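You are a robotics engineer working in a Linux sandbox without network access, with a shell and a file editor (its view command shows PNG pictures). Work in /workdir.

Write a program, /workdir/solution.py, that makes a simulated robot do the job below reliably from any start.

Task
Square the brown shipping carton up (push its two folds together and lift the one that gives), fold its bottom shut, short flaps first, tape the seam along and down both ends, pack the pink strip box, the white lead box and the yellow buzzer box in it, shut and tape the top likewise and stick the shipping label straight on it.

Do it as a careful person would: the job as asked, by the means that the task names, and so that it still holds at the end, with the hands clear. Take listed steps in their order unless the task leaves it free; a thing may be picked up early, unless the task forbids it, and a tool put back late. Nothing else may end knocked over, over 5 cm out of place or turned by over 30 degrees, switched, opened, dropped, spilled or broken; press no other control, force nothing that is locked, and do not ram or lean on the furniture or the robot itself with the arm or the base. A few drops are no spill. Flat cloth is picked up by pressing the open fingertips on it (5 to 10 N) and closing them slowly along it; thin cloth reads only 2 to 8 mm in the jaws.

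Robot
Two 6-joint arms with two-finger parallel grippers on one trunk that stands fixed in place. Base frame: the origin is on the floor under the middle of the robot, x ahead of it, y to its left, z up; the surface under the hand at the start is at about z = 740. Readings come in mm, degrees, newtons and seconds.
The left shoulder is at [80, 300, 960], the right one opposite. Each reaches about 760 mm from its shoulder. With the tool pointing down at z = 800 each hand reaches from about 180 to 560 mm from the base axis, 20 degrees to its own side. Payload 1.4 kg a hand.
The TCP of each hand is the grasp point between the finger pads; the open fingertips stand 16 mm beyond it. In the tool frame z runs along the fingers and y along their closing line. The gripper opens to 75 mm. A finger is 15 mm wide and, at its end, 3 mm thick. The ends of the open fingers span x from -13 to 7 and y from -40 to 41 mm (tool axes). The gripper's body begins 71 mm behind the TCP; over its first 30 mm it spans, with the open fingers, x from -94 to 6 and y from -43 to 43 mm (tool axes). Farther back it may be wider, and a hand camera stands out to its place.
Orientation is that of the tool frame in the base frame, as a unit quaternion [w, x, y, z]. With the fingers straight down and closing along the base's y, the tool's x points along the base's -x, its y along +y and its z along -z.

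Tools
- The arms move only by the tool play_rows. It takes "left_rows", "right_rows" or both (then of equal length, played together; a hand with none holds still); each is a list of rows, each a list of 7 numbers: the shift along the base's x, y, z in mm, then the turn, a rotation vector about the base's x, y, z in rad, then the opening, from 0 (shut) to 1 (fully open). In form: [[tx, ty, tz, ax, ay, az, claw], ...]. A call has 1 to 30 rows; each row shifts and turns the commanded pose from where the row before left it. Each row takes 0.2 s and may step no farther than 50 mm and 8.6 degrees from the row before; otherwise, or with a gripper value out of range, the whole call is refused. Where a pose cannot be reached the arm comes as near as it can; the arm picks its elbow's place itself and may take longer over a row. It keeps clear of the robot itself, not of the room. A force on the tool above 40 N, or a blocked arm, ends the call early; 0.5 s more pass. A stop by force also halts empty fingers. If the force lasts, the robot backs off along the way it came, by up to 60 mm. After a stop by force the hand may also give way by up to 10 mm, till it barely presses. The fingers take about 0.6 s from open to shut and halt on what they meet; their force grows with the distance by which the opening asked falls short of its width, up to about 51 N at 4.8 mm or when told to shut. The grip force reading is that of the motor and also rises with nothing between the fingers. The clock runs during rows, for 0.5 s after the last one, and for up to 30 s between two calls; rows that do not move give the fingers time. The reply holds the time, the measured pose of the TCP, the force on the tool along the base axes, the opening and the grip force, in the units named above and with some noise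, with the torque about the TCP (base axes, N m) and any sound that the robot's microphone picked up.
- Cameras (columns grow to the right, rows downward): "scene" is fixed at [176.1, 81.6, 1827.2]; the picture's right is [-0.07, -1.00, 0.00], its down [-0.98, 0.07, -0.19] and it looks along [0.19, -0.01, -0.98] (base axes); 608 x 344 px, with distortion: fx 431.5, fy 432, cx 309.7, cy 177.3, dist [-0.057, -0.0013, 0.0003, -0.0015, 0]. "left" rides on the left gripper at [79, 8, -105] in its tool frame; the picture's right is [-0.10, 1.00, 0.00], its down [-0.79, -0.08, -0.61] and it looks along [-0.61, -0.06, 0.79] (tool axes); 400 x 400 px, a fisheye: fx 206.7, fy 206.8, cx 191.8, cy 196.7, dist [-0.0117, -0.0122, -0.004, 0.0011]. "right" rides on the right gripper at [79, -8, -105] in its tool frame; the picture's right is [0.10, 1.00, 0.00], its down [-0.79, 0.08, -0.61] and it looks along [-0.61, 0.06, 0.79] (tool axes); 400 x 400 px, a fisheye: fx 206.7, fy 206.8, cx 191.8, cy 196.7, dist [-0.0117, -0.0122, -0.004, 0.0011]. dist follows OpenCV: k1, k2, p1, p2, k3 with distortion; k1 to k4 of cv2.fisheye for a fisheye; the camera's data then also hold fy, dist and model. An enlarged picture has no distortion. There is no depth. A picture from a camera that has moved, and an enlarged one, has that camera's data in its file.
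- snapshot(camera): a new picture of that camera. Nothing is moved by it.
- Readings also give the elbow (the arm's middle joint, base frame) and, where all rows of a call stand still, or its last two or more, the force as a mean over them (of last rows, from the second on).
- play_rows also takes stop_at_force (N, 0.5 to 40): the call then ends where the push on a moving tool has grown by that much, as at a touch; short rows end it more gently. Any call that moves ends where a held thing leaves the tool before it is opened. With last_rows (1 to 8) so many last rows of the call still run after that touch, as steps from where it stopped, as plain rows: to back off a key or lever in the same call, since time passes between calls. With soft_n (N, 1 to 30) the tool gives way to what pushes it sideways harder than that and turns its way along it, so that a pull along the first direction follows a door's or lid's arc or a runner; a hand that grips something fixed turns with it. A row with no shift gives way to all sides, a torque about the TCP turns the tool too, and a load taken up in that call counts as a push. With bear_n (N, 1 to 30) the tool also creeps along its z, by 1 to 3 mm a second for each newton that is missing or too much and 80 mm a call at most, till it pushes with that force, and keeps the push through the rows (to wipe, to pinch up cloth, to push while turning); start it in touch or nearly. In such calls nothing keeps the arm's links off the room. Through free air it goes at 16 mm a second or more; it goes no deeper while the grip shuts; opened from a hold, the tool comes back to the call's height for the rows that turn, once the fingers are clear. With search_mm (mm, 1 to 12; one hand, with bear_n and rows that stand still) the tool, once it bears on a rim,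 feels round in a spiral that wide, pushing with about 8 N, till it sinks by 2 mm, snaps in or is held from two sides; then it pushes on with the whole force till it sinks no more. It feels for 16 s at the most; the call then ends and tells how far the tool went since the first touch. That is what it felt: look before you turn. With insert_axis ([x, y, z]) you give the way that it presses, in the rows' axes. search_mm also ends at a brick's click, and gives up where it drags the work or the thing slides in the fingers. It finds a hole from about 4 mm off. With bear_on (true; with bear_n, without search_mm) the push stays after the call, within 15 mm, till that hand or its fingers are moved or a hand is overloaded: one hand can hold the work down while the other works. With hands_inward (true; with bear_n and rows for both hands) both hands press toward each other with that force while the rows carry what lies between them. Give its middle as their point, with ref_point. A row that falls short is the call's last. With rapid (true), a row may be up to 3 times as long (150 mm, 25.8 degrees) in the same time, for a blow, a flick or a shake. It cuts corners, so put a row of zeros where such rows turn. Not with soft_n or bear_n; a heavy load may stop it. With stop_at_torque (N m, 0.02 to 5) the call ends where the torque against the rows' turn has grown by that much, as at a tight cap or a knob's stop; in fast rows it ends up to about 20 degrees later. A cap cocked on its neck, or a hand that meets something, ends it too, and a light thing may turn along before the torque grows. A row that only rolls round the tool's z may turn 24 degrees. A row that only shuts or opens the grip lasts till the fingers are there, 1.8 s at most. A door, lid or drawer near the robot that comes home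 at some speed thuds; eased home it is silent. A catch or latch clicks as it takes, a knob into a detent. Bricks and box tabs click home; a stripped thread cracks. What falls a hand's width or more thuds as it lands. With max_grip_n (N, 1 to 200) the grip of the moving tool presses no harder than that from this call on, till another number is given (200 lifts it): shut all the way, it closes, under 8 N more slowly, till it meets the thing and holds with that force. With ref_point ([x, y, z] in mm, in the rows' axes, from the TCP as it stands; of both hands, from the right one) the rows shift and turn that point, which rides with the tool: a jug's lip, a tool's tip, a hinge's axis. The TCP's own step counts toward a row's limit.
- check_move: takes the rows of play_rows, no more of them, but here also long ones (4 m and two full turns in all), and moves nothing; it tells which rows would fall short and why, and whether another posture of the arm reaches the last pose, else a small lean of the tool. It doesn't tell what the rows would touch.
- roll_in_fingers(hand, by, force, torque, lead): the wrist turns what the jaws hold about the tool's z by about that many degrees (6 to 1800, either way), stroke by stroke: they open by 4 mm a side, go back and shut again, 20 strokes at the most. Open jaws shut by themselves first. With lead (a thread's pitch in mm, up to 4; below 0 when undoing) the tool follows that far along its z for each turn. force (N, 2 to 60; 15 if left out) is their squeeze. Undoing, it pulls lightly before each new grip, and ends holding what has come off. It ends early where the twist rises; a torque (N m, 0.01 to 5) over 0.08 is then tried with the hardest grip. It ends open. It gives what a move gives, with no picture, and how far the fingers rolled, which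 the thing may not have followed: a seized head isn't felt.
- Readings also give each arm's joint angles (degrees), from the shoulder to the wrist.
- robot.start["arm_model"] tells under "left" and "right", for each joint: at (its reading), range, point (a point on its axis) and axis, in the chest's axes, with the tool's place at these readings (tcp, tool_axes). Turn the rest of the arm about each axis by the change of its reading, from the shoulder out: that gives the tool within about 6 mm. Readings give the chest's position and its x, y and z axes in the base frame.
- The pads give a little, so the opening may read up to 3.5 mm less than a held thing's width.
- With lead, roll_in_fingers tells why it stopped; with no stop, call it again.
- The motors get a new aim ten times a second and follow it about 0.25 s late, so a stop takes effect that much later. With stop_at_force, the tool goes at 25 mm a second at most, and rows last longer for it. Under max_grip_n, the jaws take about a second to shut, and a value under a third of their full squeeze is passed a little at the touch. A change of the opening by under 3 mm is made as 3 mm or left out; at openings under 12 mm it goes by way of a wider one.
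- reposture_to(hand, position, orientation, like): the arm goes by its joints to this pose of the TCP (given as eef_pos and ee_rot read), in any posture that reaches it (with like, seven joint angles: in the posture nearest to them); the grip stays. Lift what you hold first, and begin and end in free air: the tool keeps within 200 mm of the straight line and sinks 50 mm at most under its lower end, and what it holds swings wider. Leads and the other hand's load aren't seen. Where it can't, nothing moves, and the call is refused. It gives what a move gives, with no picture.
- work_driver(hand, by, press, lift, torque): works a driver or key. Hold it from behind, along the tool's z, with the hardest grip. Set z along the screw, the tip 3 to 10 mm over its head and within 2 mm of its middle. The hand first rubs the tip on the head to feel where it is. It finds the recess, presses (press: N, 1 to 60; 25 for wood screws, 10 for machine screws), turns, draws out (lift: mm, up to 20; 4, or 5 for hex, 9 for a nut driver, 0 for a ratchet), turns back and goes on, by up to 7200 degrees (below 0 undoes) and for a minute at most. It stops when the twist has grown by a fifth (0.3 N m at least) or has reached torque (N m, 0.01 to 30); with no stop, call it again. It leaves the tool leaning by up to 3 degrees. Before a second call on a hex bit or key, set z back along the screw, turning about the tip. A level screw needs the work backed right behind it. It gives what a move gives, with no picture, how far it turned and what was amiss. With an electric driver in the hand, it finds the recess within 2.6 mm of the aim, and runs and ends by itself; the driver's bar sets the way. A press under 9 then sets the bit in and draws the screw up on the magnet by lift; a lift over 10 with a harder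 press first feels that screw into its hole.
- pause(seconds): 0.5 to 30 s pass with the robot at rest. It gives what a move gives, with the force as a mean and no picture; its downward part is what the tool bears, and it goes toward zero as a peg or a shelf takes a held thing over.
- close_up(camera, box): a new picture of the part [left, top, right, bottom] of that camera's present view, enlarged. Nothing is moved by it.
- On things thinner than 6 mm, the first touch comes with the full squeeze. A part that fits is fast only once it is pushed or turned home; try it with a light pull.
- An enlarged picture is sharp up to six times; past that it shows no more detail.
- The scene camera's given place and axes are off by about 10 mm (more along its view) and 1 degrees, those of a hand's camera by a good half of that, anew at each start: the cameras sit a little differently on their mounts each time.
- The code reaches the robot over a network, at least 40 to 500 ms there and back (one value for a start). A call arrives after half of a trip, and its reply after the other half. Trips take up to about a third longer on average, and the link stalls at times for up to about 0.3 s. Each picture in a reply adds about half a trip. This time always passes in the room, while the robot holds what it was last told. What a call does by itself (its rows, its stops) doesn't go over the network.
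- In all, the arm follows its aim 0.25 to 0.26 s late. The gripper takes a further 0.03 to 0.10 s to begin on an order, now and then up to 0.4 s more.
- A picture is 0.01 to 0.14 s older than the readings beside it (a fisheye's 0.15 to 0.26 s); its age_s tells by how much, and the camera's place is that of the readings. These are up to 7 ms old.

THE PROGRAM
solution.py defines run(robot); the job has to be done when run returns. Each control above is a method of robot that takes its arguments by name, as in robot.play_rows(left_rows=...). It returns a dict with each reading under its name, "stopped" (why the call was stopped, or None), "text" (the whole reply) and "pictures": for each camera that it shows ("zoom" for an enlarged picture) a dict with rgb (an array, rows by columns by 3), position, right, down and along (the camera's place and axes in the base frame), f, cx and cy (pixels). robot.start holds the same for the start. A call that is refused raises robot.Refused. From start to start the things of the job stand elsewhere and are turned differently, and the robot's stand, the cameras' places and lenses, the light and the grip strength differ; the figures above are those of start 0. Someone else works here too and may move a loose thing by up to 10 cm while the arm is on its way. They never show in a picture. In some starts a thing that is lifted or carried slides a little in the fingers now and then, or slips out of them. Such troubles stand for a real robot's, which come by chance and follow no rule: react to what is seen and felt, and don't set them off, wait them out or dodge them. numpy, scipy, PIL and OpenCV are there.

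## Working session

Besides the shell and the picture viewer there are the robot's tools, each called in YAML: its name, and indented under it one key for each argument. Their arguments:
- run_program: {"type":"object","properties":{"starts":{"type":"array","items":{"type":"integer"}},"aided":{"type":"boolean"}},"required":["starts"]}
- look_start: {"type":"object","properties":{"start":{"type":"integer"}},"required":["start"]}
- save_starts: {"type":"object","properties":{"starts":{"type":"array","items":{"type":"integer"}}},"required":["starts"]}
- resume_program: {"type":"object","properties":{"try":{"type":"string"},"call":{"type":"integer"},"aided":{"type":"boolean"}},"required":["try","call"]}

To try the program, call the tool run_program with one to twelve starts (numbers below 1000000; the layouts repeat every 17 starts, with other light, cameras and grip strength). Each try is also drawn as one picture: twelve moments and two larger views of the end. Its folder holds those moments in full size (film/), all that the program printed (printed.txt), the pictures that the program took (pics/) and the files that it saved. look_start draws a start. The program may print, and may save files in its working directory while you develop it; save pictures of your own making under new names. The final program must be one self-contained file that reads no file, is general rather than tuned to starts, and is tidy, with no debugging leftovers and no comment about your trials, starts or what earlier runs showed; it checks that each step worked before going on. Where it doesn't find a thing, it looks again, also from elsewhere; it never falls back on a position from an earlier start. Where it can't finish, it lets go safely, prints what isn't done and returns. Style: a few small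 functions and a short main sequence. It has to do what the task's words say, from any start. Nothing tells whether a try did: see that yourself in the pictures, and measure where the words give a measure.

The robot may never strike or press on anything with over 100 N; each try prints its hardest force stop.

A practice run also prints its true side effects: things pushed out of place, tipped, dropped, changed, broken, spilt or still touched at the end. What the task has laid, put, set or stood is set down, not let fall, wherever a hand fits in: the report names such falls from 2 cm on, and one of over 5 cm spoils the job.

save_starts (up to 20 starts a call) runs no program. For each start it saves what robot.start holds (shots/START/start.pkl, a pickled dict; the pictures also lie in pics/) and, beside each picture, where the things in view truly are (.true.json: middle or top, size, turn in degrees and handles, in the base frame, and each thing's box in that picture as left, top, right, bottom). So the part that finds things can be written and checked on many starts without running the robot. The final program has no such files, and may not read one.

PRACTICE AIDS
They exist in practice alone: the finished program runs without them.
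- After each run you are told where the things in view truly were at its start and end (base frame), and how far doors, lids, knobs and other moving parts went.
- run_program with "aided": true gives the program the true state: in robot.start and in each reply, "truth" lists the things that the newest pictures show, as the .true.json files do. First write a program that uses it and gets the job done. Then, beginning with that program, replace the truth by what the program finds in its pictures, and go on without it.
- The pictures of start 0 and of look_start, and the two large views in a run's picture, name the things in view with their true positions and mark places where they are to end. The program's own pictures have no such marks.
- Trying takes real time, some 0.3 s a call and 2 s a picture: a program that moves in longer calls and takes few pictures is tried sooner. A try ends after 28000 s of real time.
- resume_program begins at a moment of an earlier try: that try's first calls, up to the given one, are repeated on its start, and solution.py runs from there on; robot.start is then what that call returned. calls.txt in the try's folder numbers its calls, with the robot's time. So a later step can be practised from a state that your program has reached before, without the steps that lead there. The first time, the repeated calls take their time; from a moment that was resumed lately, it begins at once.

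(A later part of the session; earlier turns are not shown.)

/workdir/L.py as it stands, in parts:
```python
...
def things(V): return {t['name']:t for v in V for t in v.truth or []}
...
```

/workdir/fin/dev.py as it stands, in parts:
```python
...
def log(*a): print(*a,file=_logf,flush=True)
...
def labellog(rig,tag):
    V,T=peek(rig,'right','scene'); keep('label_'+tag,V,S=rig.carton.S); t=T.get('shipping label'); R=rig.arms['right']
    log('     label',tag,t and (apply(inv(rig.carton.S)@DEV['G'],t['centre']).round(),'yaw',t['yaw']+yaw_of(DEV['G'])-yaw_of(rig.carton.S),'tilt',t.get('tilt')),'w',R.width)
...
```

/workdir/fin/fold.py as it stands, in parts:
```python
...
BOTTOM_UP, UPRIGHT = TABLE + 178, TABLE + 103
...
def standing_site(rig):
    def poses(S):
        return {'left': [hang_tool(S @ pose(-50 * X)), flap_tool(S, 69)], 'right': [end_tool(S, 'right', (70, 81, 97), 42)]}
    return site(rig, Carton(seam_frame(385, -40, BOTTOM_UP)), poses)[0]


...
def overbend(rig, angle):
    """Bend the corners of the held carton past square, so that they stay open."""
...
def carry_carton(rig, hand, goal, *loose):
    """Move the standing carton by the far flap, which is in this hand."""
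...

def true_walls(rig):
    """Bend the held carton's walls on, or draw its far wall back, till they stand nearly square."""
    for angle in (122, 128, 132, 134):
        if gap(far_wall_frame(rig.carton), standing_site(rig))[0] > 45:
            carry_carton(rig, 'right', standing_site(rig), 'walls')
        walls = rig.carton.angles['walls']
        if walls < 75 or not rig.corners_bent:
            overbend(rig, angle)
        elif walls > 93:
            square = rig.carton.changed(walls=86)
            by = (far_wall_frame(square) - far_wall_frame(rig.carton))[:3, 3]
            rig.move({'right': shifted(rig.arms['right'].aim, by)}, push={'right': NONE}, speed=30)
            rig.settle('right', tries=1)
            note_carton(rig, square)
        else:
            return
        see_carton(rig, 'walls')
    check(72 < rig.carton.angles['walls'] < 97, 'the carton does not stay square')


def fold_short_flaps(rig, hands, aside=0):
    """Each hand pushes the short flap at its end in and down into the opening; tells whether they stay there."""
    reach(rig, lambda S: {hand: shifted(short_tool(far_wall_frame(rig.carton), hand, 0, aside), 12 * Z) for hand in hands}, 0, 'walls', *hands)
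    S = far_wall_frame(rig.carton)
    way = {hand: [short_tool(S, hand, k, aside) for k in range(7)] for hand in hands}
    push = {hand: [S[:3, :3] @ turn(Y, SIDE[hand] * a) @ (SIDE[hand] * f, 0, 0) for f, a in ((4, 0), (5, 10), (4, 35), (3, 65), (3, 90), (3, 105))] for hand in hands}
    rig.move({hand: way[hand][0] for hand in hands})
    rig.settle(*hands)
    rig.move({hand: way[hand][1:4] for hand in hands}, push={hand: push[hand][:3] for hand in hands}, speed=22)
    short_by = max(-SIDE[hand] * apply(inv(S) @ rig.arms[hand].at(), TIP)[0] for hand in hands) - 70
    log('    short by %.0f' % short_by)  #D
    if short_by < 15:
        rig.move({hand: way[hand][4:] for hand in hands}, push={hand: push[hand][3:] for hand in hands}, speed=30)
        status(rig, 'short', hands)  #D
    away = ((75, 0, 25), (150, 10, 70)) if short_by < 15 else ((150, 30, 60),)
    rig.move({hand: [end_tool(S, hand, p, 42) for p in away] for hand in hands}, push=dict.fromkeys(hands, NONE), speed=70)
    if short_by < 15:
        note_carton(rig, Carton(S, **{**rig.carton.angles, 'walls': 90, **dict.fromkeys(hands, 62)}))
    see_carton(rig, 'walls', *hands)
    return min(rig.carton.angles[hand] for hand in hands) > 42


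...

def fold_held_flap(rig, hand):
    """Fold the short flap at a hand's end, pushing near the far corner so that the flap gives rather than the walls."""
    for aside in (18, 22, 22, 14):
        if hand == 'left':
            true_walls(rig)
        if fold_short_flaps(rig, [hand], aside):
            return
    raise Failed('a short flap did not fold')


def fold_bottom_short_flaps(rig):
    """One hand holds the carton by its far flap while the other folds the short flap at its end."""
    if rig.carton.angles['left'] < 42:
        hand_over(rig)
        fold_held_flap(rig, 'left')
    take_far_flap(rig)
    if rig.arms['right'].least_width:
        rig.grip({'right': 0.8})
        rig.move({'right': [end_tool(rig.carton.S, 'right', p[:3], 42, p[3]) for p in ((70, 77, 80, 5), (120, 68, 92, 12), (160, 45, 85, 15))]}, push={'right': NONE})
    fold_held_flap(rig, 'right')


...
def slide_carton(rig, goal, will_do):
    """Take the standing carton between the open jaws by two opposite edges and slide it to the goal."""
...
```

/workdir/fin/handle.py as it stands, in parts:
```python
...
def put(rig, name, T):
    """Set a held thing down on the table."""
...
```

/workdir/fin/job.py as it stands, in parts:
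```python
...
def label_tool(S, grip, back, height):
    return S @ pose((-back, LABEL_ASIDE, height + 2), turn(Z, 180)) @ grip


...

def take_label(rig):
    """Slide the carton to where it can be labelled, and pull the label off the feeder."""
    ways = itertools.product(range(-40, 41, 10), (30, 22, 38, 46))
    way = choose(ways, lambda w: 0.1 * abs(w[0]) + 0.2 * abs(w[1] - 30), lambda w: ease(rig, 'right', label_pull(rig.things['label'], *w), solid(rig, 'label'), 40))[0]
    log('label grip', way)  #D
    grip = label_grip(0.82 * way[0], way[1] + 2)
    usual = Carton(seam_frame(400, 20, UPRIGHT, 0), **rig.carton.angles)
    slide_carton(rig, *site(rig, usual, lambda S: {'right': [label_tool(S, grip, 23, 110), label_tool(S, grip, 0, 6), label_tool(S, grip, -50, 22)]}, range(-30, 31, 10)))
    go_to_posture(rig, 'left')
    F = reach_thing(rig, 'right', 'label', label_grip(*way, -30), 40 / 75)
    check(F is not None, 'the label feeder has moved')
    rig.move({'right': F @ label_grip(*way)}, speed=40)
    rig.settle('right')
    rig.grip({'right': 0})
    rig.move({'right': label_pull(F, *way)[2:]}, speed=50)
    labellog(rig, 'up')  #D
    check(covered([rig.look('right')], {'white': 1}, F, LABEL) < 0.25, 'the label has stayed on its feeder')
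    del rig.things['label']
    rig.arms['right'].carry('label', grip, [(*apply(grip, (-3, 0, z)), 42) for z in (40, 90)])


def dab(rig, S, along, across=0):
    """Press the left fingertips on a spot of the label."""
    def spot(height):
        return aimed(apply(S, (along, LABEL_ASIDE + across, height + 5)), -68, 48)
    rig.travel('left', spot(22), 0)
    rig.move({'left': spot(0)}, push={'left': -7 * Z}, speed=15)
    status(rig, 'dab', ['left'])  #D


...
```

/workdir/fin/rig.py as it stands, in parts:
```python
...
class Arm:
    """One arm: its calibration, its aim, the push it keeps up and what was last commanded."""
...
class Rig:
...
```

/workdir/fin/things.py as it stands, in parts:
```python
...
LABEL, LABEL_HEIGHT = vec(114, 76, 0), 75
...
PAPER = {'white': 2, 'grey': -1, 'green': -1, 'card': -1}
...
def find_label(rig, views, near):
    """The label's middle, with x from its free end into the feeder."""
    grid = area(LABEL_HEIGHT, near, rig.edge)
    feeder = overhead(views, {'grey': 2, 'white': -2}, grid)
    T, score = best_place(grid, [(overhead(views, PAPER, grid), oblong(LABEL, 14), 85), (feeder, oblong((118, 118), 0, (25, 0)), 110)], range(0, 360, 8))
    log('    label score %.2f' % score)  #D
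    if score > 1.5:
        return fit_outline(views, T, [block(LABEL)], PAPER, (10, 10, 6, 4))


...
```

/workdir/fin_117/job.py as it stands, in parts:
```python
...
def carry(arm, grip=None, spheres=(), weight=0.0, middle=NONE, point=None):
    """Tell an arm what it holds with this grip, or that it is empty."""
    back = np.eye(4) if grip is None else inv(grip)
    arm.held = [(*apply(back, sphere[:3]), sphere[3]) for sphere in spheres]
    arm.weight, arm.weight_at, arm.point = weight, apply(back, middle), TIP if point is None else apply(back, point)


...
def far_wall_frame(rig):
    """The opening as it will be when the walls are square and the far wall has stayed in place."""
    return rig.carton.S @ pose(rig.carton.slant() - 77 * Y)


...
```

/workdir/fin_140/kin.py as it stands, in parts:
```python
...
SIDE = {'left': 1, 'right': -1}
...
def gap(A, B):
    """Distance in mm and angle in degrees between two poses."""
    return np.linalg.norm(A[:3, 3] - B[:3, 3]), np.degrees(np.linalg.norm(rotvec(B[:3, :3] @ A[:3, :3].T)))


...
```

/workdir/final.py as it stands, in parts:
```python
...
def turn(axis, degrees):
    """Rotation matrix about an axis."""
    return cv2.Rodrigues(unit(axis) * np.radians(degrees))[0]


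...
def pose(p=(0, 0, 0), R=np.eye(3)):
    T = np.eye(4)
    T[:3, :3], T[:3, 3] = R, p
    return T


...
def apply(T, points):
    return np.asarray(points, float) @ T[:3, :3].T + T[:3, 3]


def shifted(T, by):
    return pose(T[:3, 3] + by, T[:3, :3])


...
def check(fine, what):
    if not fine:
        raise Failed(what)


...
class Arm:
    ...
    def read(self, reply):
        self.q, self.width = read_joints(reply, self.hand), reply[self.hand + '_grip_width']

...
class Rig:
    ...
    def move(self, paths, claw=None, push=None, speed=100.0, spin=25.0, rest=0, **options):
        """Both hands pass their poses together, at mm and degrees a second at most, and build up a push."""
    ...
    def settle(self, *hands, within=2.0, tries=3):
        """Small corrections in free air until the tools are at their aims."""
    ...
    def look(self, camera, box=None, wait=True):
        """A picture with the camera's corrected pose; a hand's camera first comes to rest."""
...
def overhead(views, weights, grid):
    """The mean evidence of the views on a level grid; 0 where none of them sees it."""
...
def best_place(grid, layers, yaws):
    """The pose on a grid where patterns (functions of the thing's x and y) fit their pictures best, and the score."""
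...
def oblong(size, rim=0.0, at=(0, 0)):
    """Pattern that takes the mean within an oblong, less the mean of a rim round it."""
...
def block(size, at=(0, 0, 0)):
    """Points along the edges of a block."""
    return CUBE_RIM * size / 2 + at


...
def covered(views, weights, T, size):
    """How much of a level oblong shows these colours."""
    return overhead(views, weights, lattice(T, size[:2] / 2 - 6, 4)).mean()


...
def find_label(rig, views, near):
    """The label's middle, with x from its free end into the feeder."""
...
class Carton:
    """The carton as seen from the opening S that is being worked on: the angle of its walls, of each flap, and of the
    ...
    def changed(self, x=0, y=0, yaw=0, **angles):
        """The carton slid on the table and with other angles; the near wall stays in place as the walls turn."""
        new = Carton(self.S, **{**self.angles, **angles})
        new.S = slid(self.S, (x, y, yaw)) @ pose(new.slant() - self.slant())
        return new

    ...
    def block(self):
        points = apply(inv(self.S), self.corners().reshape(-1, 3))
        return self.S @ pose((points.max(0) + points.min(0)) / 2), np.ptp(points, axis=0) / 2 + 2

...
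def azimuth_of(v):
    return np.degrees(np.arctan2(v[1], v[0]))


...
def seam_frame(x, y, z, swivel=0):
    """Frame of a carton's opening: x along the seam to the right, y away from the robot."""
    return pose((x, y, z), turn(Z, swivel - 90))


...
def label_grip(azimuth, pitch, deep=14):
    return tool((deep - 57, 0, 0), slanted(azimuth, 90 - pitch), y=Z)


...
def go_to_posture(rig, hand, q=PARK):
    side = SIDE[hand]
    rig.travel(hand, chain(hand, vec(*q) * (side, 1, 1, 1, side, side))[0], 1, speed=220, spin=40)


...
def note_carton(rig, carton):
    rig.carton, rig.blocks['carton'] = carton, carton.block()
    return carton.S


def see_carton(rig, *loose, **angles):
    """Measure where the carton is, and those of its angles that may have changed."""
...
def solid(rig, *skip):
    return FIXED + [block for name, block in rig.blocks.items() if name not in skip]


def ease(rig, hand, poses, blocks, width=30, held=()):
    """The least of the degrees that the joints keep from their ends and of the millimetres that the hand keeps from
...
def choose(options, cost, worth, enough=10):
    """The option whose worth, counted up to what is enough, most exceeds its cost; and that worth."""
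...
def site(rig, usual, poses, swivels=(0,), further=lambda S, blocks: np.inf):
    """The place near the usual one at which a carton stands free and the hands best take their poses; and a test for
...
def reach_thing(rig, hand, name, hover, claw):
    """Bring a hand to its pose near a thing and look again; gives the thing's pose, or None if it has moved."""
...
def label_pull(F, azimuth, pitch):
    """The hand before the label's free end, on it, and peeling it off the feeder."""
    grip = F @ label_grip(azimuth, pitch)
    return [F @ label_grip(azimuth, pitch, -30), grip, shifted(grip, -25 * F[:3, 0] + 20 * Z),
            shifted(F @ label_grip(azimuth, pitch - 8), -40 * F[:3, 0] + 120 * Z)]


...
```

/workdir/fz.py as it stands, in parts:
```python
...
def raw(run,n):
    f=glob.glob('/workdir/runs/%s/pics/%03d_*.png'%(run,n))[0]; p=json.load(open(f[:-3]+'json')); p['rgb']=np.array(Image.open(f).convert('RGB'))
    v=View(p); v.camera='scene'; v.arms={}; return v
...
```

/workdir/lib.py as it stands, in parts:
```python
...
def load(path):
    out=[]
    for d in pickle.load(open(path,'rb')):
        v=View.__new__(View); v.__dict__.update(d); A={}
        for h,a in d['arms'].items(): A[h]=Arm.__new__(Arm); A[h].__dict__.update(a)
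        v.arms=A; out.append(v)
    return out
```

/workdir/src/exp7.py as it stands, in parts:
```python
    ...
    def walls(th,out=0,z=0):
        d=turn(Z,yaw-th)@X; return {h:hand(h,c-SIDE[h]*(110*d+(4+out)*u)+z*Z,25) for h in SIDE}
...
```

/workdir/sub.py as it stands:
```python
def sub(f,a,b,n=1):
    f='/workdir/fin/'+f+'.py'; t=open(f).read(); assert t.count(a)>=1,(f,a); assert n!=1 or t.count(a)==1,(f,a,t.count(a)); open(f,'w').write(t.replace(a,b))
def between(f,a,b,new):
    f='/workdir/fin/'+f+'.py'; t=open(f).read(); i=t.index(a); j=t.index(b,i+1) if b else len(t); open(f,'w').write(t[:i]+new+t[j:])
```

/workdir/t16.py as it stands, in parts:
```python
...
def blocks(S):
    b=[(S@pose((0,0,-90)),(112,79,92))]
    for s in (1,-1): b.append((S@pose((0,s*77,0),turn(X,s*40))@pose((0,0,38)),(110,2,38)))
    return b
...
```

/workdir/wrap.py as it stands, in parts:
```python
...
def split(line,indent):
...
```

View /workdir/pics/m.png

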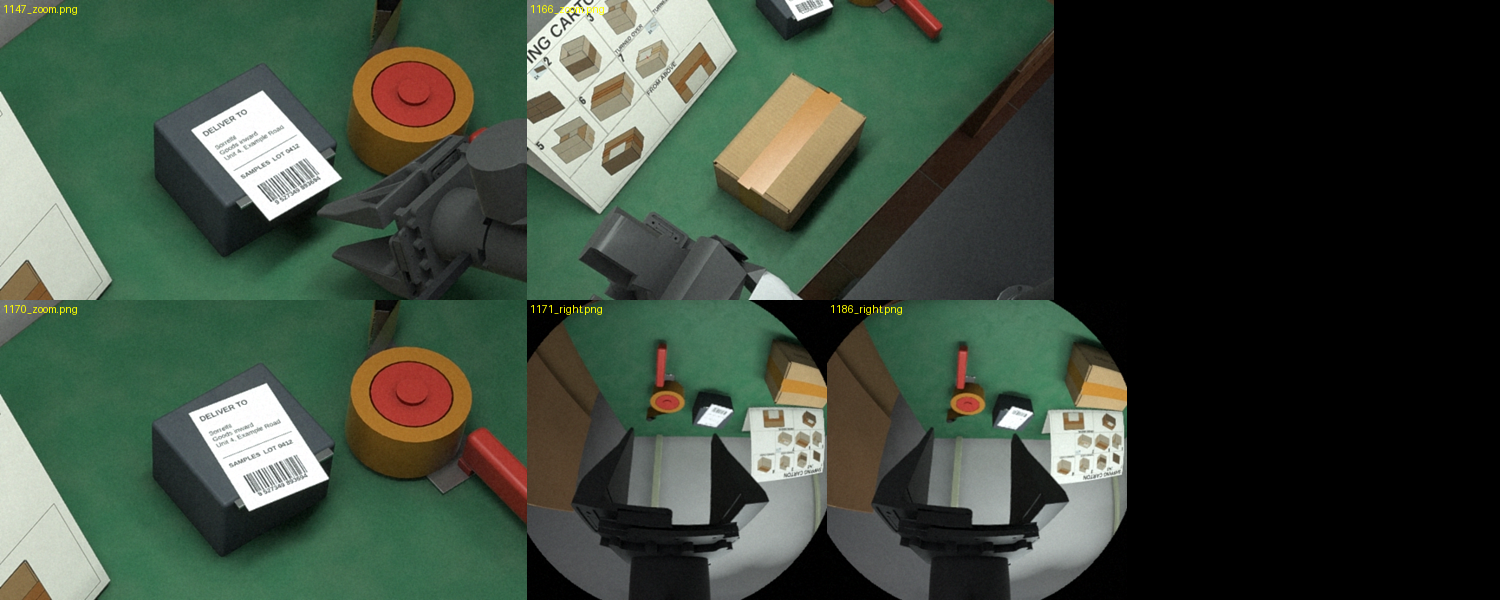

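```bash
cd /workdir && cat fz.py | head -20; grep -n "def best_place" -A22 fin/see.py fin/things.py | cut -d- -f3- | cut -c1-200; grep -n "def area" -A8 fin/*.py | cut -c1-200; cat dall.sh; ls *.py | tr '\n' ' '
```

```text
import os,sys,json,glob
os.environ['MODS']='kin cam plan rig mask cal see things carton hands track world handle fold job'; exec(open('/workdir/L.py').read())
from PIL import Image
def raw(run,n):
    f=glob.glob('/workdir/runs/%s/pics/%03d_*.png'%(run,n))[0]; p=json.load(open(f[:-3]+'json')); p['rgb']=np.array(Image.open(f).convert('RGB'))
    v=View(p); v.camera='scene'; v.arms={}; return v
if __name__=='__main__':
  for run,ns,g in (('141_start1000',(445,459,509,514),(390,-80,45)),('141_start1001',(449,463,469,512,517),(390,-80,45))):
    for n in ns:
        v=raw(run,n); best=None
        for sw in (0,45):
            c,fit=track([v],Carton(seam_frame(g[0],g[1],BOTTOM_UP,sw),near=46,far=46,left=89,right=89),('near','far','left','right','walls'))
            if best is None or fit>best[1]: best=(c,fit)
        c,fit=best; print(run,n,c.S[:3,3].round(),round(azimuth_of(c.S[:3,1])),{k:round(a) for k,a in c.angles.items()},round(fit,2))
fin/see.py:49:def best_place(grid, layers, yaws):
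    """The pose on a grid where patterns (functions of the thing's x and y) fit their pictures best, and the score."""
    step, best = np.linalg.norm(grid[0, 1] - grid[0, 0]), (-np.inf, None)
    for yaw in yaws:
        score = 0
        for picture, pattern, reach in layers:
            spots = lattice(np.eye(4), [step * np.ceil(reach / step)] * 2, step) @ turn(Z, yaw)
            score = score + cv2.filter2D(picture, -1, pattern(spots[..., 0], spots[..., 1]).astype(np.float32), borderType=cv2.BORDER_CONSTANT)
        peak = np.unravel_index(score.argmax(), score.shape)
        best = max(best, (score[peak], pose(grid[peak], turn(Z, yaw))), key=lambda b: b[0])
    return best[1], best[0]


def oblong(size, rim=0.0, at=(0, 0)):
    """Pattern that takes the mean within an oblong, less the mean of a rim round it."""
    def pattern(x, y):
        out = np.maximum(np.abs(x - at[0]) - size[0] / 2, np.abs(y - at[1]) - size[1] / 2)
        inside, around = out < 0, (out >= 0) & (out < rim)
        return inside / inside.sum() - around / max(1, around.sum())
    return pattern


def block(size, at=(0, 0, 0)):
fin/things.py:16:def area(height, near, edge, reach=170, step=4.0):
fin/things.py-17-    """A level grid round a pose, or over the whole table, which begins at x = edge."""
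fin/things.py-18-    if near is None:
fin/things.py-19-        return lattice(pose((edge + 340, -70, TABLE + height)), (380, 720), step)
fin/things.py-20-    return lattice(pose((*near[:2, 3], TABLE + height)), (reach, reach), step)
fin/things.py-21-
fin/things.py-22-
fin/things.py-23-def find_table(views):
fin/things.py-24-    """The x of the table's near edge and the y of its left edge."""
cd /workdir; (python3 dry.py 0 1 2 3 4 5 6 7 8 > /tmp/a.txt &  python3 dry.py 9 10 11 12 13 14 15 16 > /tmp/b.txt; wait); cat /tmp/a.txt /tmp/b.txt | sed 's/np.float64//; s/array//' | grep -v "^    " | cut -c1-110 > /tmp/all.txt
bash dshow.sh
L.py T.py ba1.py ba2.py ba3.py build.py c1.py c2.py c3.py cal3.py cal4.py calfit.py calfit2.py ck.py des.py des2.py dry.py final.py final_v1.py final_v2.py fz.py gh.py gh2.py k1.py k2.py k3.py k4.py lay.py layouts.py legs.py lg.py lib.py lk.py m1.py m2.py m3.py mont.py mp.py n1.py n2.py n3.py n4.py off.py q1.py q2.py q3.py s1.py s2.py s3.py s4.py s5.py s6.py s7.py s8.py sm.py solution.py strip.py sub.py t1.py t10.py t11.py t12.py t13.py t14.py t15.py t16.py t17.py t18.py t19.py t2.py t3.py t4.py t5.py t6.py t7.py t8.py t9.py t_lab.py t_lab2.py tf.py tt.py tv.py v1.py v2.py v3.py v4.py v5.py v6.py w1.py w2.py w3.py w4.py w5.py wrap.py 
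```

```bash
cd /workdir && cat > lg.py <<'E'
exec(open('/workdir/fz.py').read().split("if __name__")[0])
s=pickle.load(open('/workdir/runs/145_start2006/ck11.pkl','rb'))
rig=types.SimpleNamespace(edge=s['rig']['edge'])
for n in (1147,1170,1185,1200):
    v=raw('146_start3026',n)
    try:
        F=find_label(rig,[v],pose((613,-229,815),turn(Z,-11))); print(n,F[:3,3],azimuth_of(F[:3,0]))
    except Exception as e: print(n,repr(e))
for d in sorted(glob.glob('/workdir/runs/145_*'))+sorted(glob.glob('/workdir/runs/139_*')):
    if not os.path.exists(d+'/ck11.pkl'): continue
    s=pickle.load(open(d+'/ck11.pkl','rb'))
    rig=Rig.__new__(Rig); rig.__dict__.update(s['rig']); rig.arms={}
    for h in SIDE:
        a=rig.arms[h]=Arm.__new__(Arm); a.__dict__.update(s['arms'][h])
    F=rig.things['label']; out=[]
    for skip in (('label',),('label','carton')):
        ways = itertools.product(range(-40, 41, 10), (30, 22, 38, 46))
        way,v = choose(ways, lambda w: 0.1 * abs(w[0]) + 0.2 * abs(w[1] - 30), lambda w: ease(rig, 'right', label_pull(F, *w), solid(rig, *skip), 40))
        out.append((way,round(v)))
    print(d[-13:],int(d.split('start')[1])%17,F[:2,3].round(),round(azimuth_of(F[:3,0])),out,'p22..46:',[round(ease(rig,'right',label_pull(F,out[1][0][0],p),solid(rig,'label','carton'),40)) for p in (22,30,38,46)])
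E
python3 lg.py 2>&1 | grep -v score
```

```text
1147 [ 632.14 -229.57  815.63] -10.390237666041097
1170 [ 641.88 -232.02  815.89] 160.74809952006862
1185 [ 641.68 -231.9   816.25] 160.89056912301962
1200 [ 641.99 -232.31  815.65] 160.8982565883929
145_start2000 11 [ 502. -341.] 1 [((0, 30), 10), ((0, 30), 10)] p22..46: [-4, 12, 16, 23]
145_start2001 12 [ 598. -333.] 7 [((0, 30), 10), ((0, 30), 10)] p22..46: [-1, 11, 24, 36]
145_start2002 13 [ 535. -402.] 25 [((0, 46), 8), ((0, 46), 8)] p22..46: [-2, 2, 5, 8]
145_start2003 14 [ 569. -407.] -28 [((0, 30), 10), ((0, 30), 10)] p22..46: [7, 12, 10, 9]
145_start2004 15 [ 460. -289.] 1 [((20, 30), 9), ((20, 30), 9)] p22..46: [1, 9, 13, 19]
145_start2005 16 [ 476. -426.] 3 [((0, 30), 10), ((0, 30), 10)] p22..46: [4, 17, 25, 31]
145_start2006 0 [ 600. -253.] -13 [((40, 38), 10), ((0, 30), 10)] p22..46: [13, 15, 13, 12]
145_start2007 1 [ 535. -288.] 4 [((0, 30), 10), ((0, 30), 10)] p22..46: [1, 17, 21, 28]
145_start2008 2 [ 649. -275.] -22 [((20, 30), 10), ((10, 30), 10)] p22..46: [17, 15, 13, 11]
145_start2009 3 [ 693. -295.] -7 [((0, 30), 10), ((0, 30), 10)] p22..46: [25, 27, 27, 26]
145_start2010 4 [ 498. -334.] -10 [((0, 38), 10), ((0, 38), 10)] p22..46: [-31, 5, 10, 16]
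145_start2011 5 [ 552. -445.] -5 [((0, 30), 10), ((0, 30), 10)] p22..46: [14, 30, 34, 41]
/139_start147 11 [ 502. -341.] 1 [((0, 30), 10), ((0, 30), 10)] p22..46: [-5, 12, 16, 22]
/139_start149 13 [ 534. -400.] 25 [((0, 46), 6), ((0, 46), 6)] p22..46: [-3, 1, 4, 6]
/139_start150 14 [ 570. -409.] -28 [((0, 30), 10), ((0, 30), 10)] p22..46: [7, 12, 10, 9]
/139_start152 16 [ 476. -428.] 3 [((0, 30), 10), ((0, 30), 10)] p22..46: [4, 17, 26, 31]
/139_start153 0 [ 602. -252.] -13 [((40, 38), 10), ((0, 30), 10)] p22..46: [14, 16, 13, 12]
```

```bash
cd /workdir && cp -r fin fin_146 && python3 - <<'E'
from sub import *
between('job','def take_label(rig):','def dab(rig','''def peel_label(rig, way, deep):
    """Pinch the label's free end so deep and pull; tells whether it has left the feeder."""
    F = reach_thing(rig, 'right', 'label', label_grip(*way, -30), 40 / 75)
    check(F is not None, 'the label feeder has moved')
    rig.move({'right': F @ label_grip(*way, deep)}, speed=40)
    rig.settle('right')
    rig.grip({'right': 0})
    rig.move({'right': label_pull(F, *way)[2:]}, speed=50)
    labellog(rig, 'up')  #D
    return covered([rig.look('right')], {'white': 1}, F, LABEL) < 0.25


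def take_label(rig):
    """Slide the carton to where it can be labelled, and pull the label off the feeder."""
    def pull_ease(way, blocks):
        return ease(rig, 'right', label_pull(rig.things['label'], *way), blocks, 40)

    def poses(S):
        return {'right': [label_tool(S, grip, 23, 110), label_tool(S, grip, 0, 6), label_tool(S, grip, -50, 22)]}
    ways = itertools.product(range(-40, 41, 10), (30, 22, 38, 46))
    way = choose(ways, lambda w: 0.1 * abs(w[0]) + 0.3 * abs(w[1] - 30), lambda w: pull_ease(w, solid(rig, 'label', 'carton')))[0]
    log('label grip', way)  #D
    grip = label_grip(0.82 * way[0], way[1] + 2)
    usual = Carton(seam_frame(400, 20, UPRIGHT, 0), **rig.carton.angles)
    slide_carton(rig, *site(rig, usual, poses, range(-30, 31, 10), lambda S, blocks: pull_ease(way, [blocks[0], Carton(S, **usual.angles).block()])))
    go_to_posture(rig, 'left')
    check(any(peel_label(rig, way, deep) for deep in (14, 11, 9)), 'the label has stayed on its feeder')
    del rig.things['label']
    rig.arms['right'].carry('label', grip, [(*apply(grip, (-3, 0, z)), 42) for z in (40, 90)])


''')
sub('things',"""    T, score = best_place(grid, [(overhead(views, PAPER, grid), oblong(LABEL, 14), 85), (feeder, oblong((118, 118), 0, (25, 0)), 110)], range(0, 360, 8))
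""","""    yaws = range(0, 360, 8) if near is None else np.degrees(np.arctan2(near[1, 0], near[0, 0])) + np.arange(-80, 81, 8)
    T, score = best_place(grid, [(overhead(views, PAPER, grid), oblong(LABEL, 14), 85), (feeder, oblong((118, 118), 0, (25, 0)), 110)], yaws)
""")
between('fold','def true_walls(rig):','def fold_short_flaps(','''def draw_far_wall(rig):
    """Shift the held far wall till the carton is square, pressing it down so that the near one stays put."""
    square = rig.carton.changed(walls=91)
    by = (far_wall_frame(square) - far_wall_frame(rig.carton))[:3, 3]
    rig.move({'right': rig.arms['right'].aim}, push={'right': -3.5 * Z})
    rig.move({'right': shifted(rig.arms['right'].aim, by)}, speed=30)
    rig.settle('right', tries=1)
    note_carton(rig, square)
    see_carton(rig, 'walls')


def true_walls(rig):
    """Square the held carton, since a short flap jams on a long one if the walls are askew."""
    for angle in (122, 128, 132, 134):
        if gap(far_wall_frame(rig.carton), standing_site(rig))[0] > 45:
            carry_carton(rig, 'right', standing_site(rig), 'walls')
        if rig.corners_bent and rig.carton.angles['walls'] > 76:
            break
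        overbend(rig, angle)
        see_carton(rig, 'walls')
    for _ in range(2):
        if abs(rig.carton.angles['walls'] - 91) > 5:
            draw_far_wall(rig)
    check(72 < rig.carton.angles['walls'] < 100, 'the carton does not stay square')


''')
between('fold','def fold_held_flap(rig, hand):','def fold_bottom_short_flaps','''def fold_held_flap(rig, hand):
    """Fold the short flap at a hand's end; it is pushed near the far corner unless the push is also to square the walls."""
    for aside in (18, 10, 22, 2):
        if hand == 'left':
            true_walls(rig)
            aside = min(aside, np.interp(rig.carton.angles['walls'], (74, 88), (-12, 22)))
        if fold_short_flaps(rig, [hand], aside) and rig.carton.angles[hand] > 50:
            return
    check(rig.carton.angles[hand] > 42, 'a short flap did not fold')


''')
E
grep -n "def take_label" -B3 -A3 fin/job.py | head -20; grep -n "^def dab" fin/job.py; grep -n "^def fold_short_flaps\|^def fold_bottom_short" fin/fold.py; bash d.sh 1 3
```

```text
262-    return covered([rig.look('right')], {'white': 1}, F, LABEL) < 0.25
263-
264-
265:def take_label(rig):
266-    """Slide the carton to where it can be labelled, and pull the label off the feeder."""
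267-    def pull_ease(way, blocks):
268-        return ease(rig, 'right', label_pull(rig.things['label'], *way), blocks, 40)
284:def dab(rig, S, along, across=0):
225:def fold_short_flaps(rig, hands, aside=0):
273:def fold_bottom_short_flaps(rig):
```

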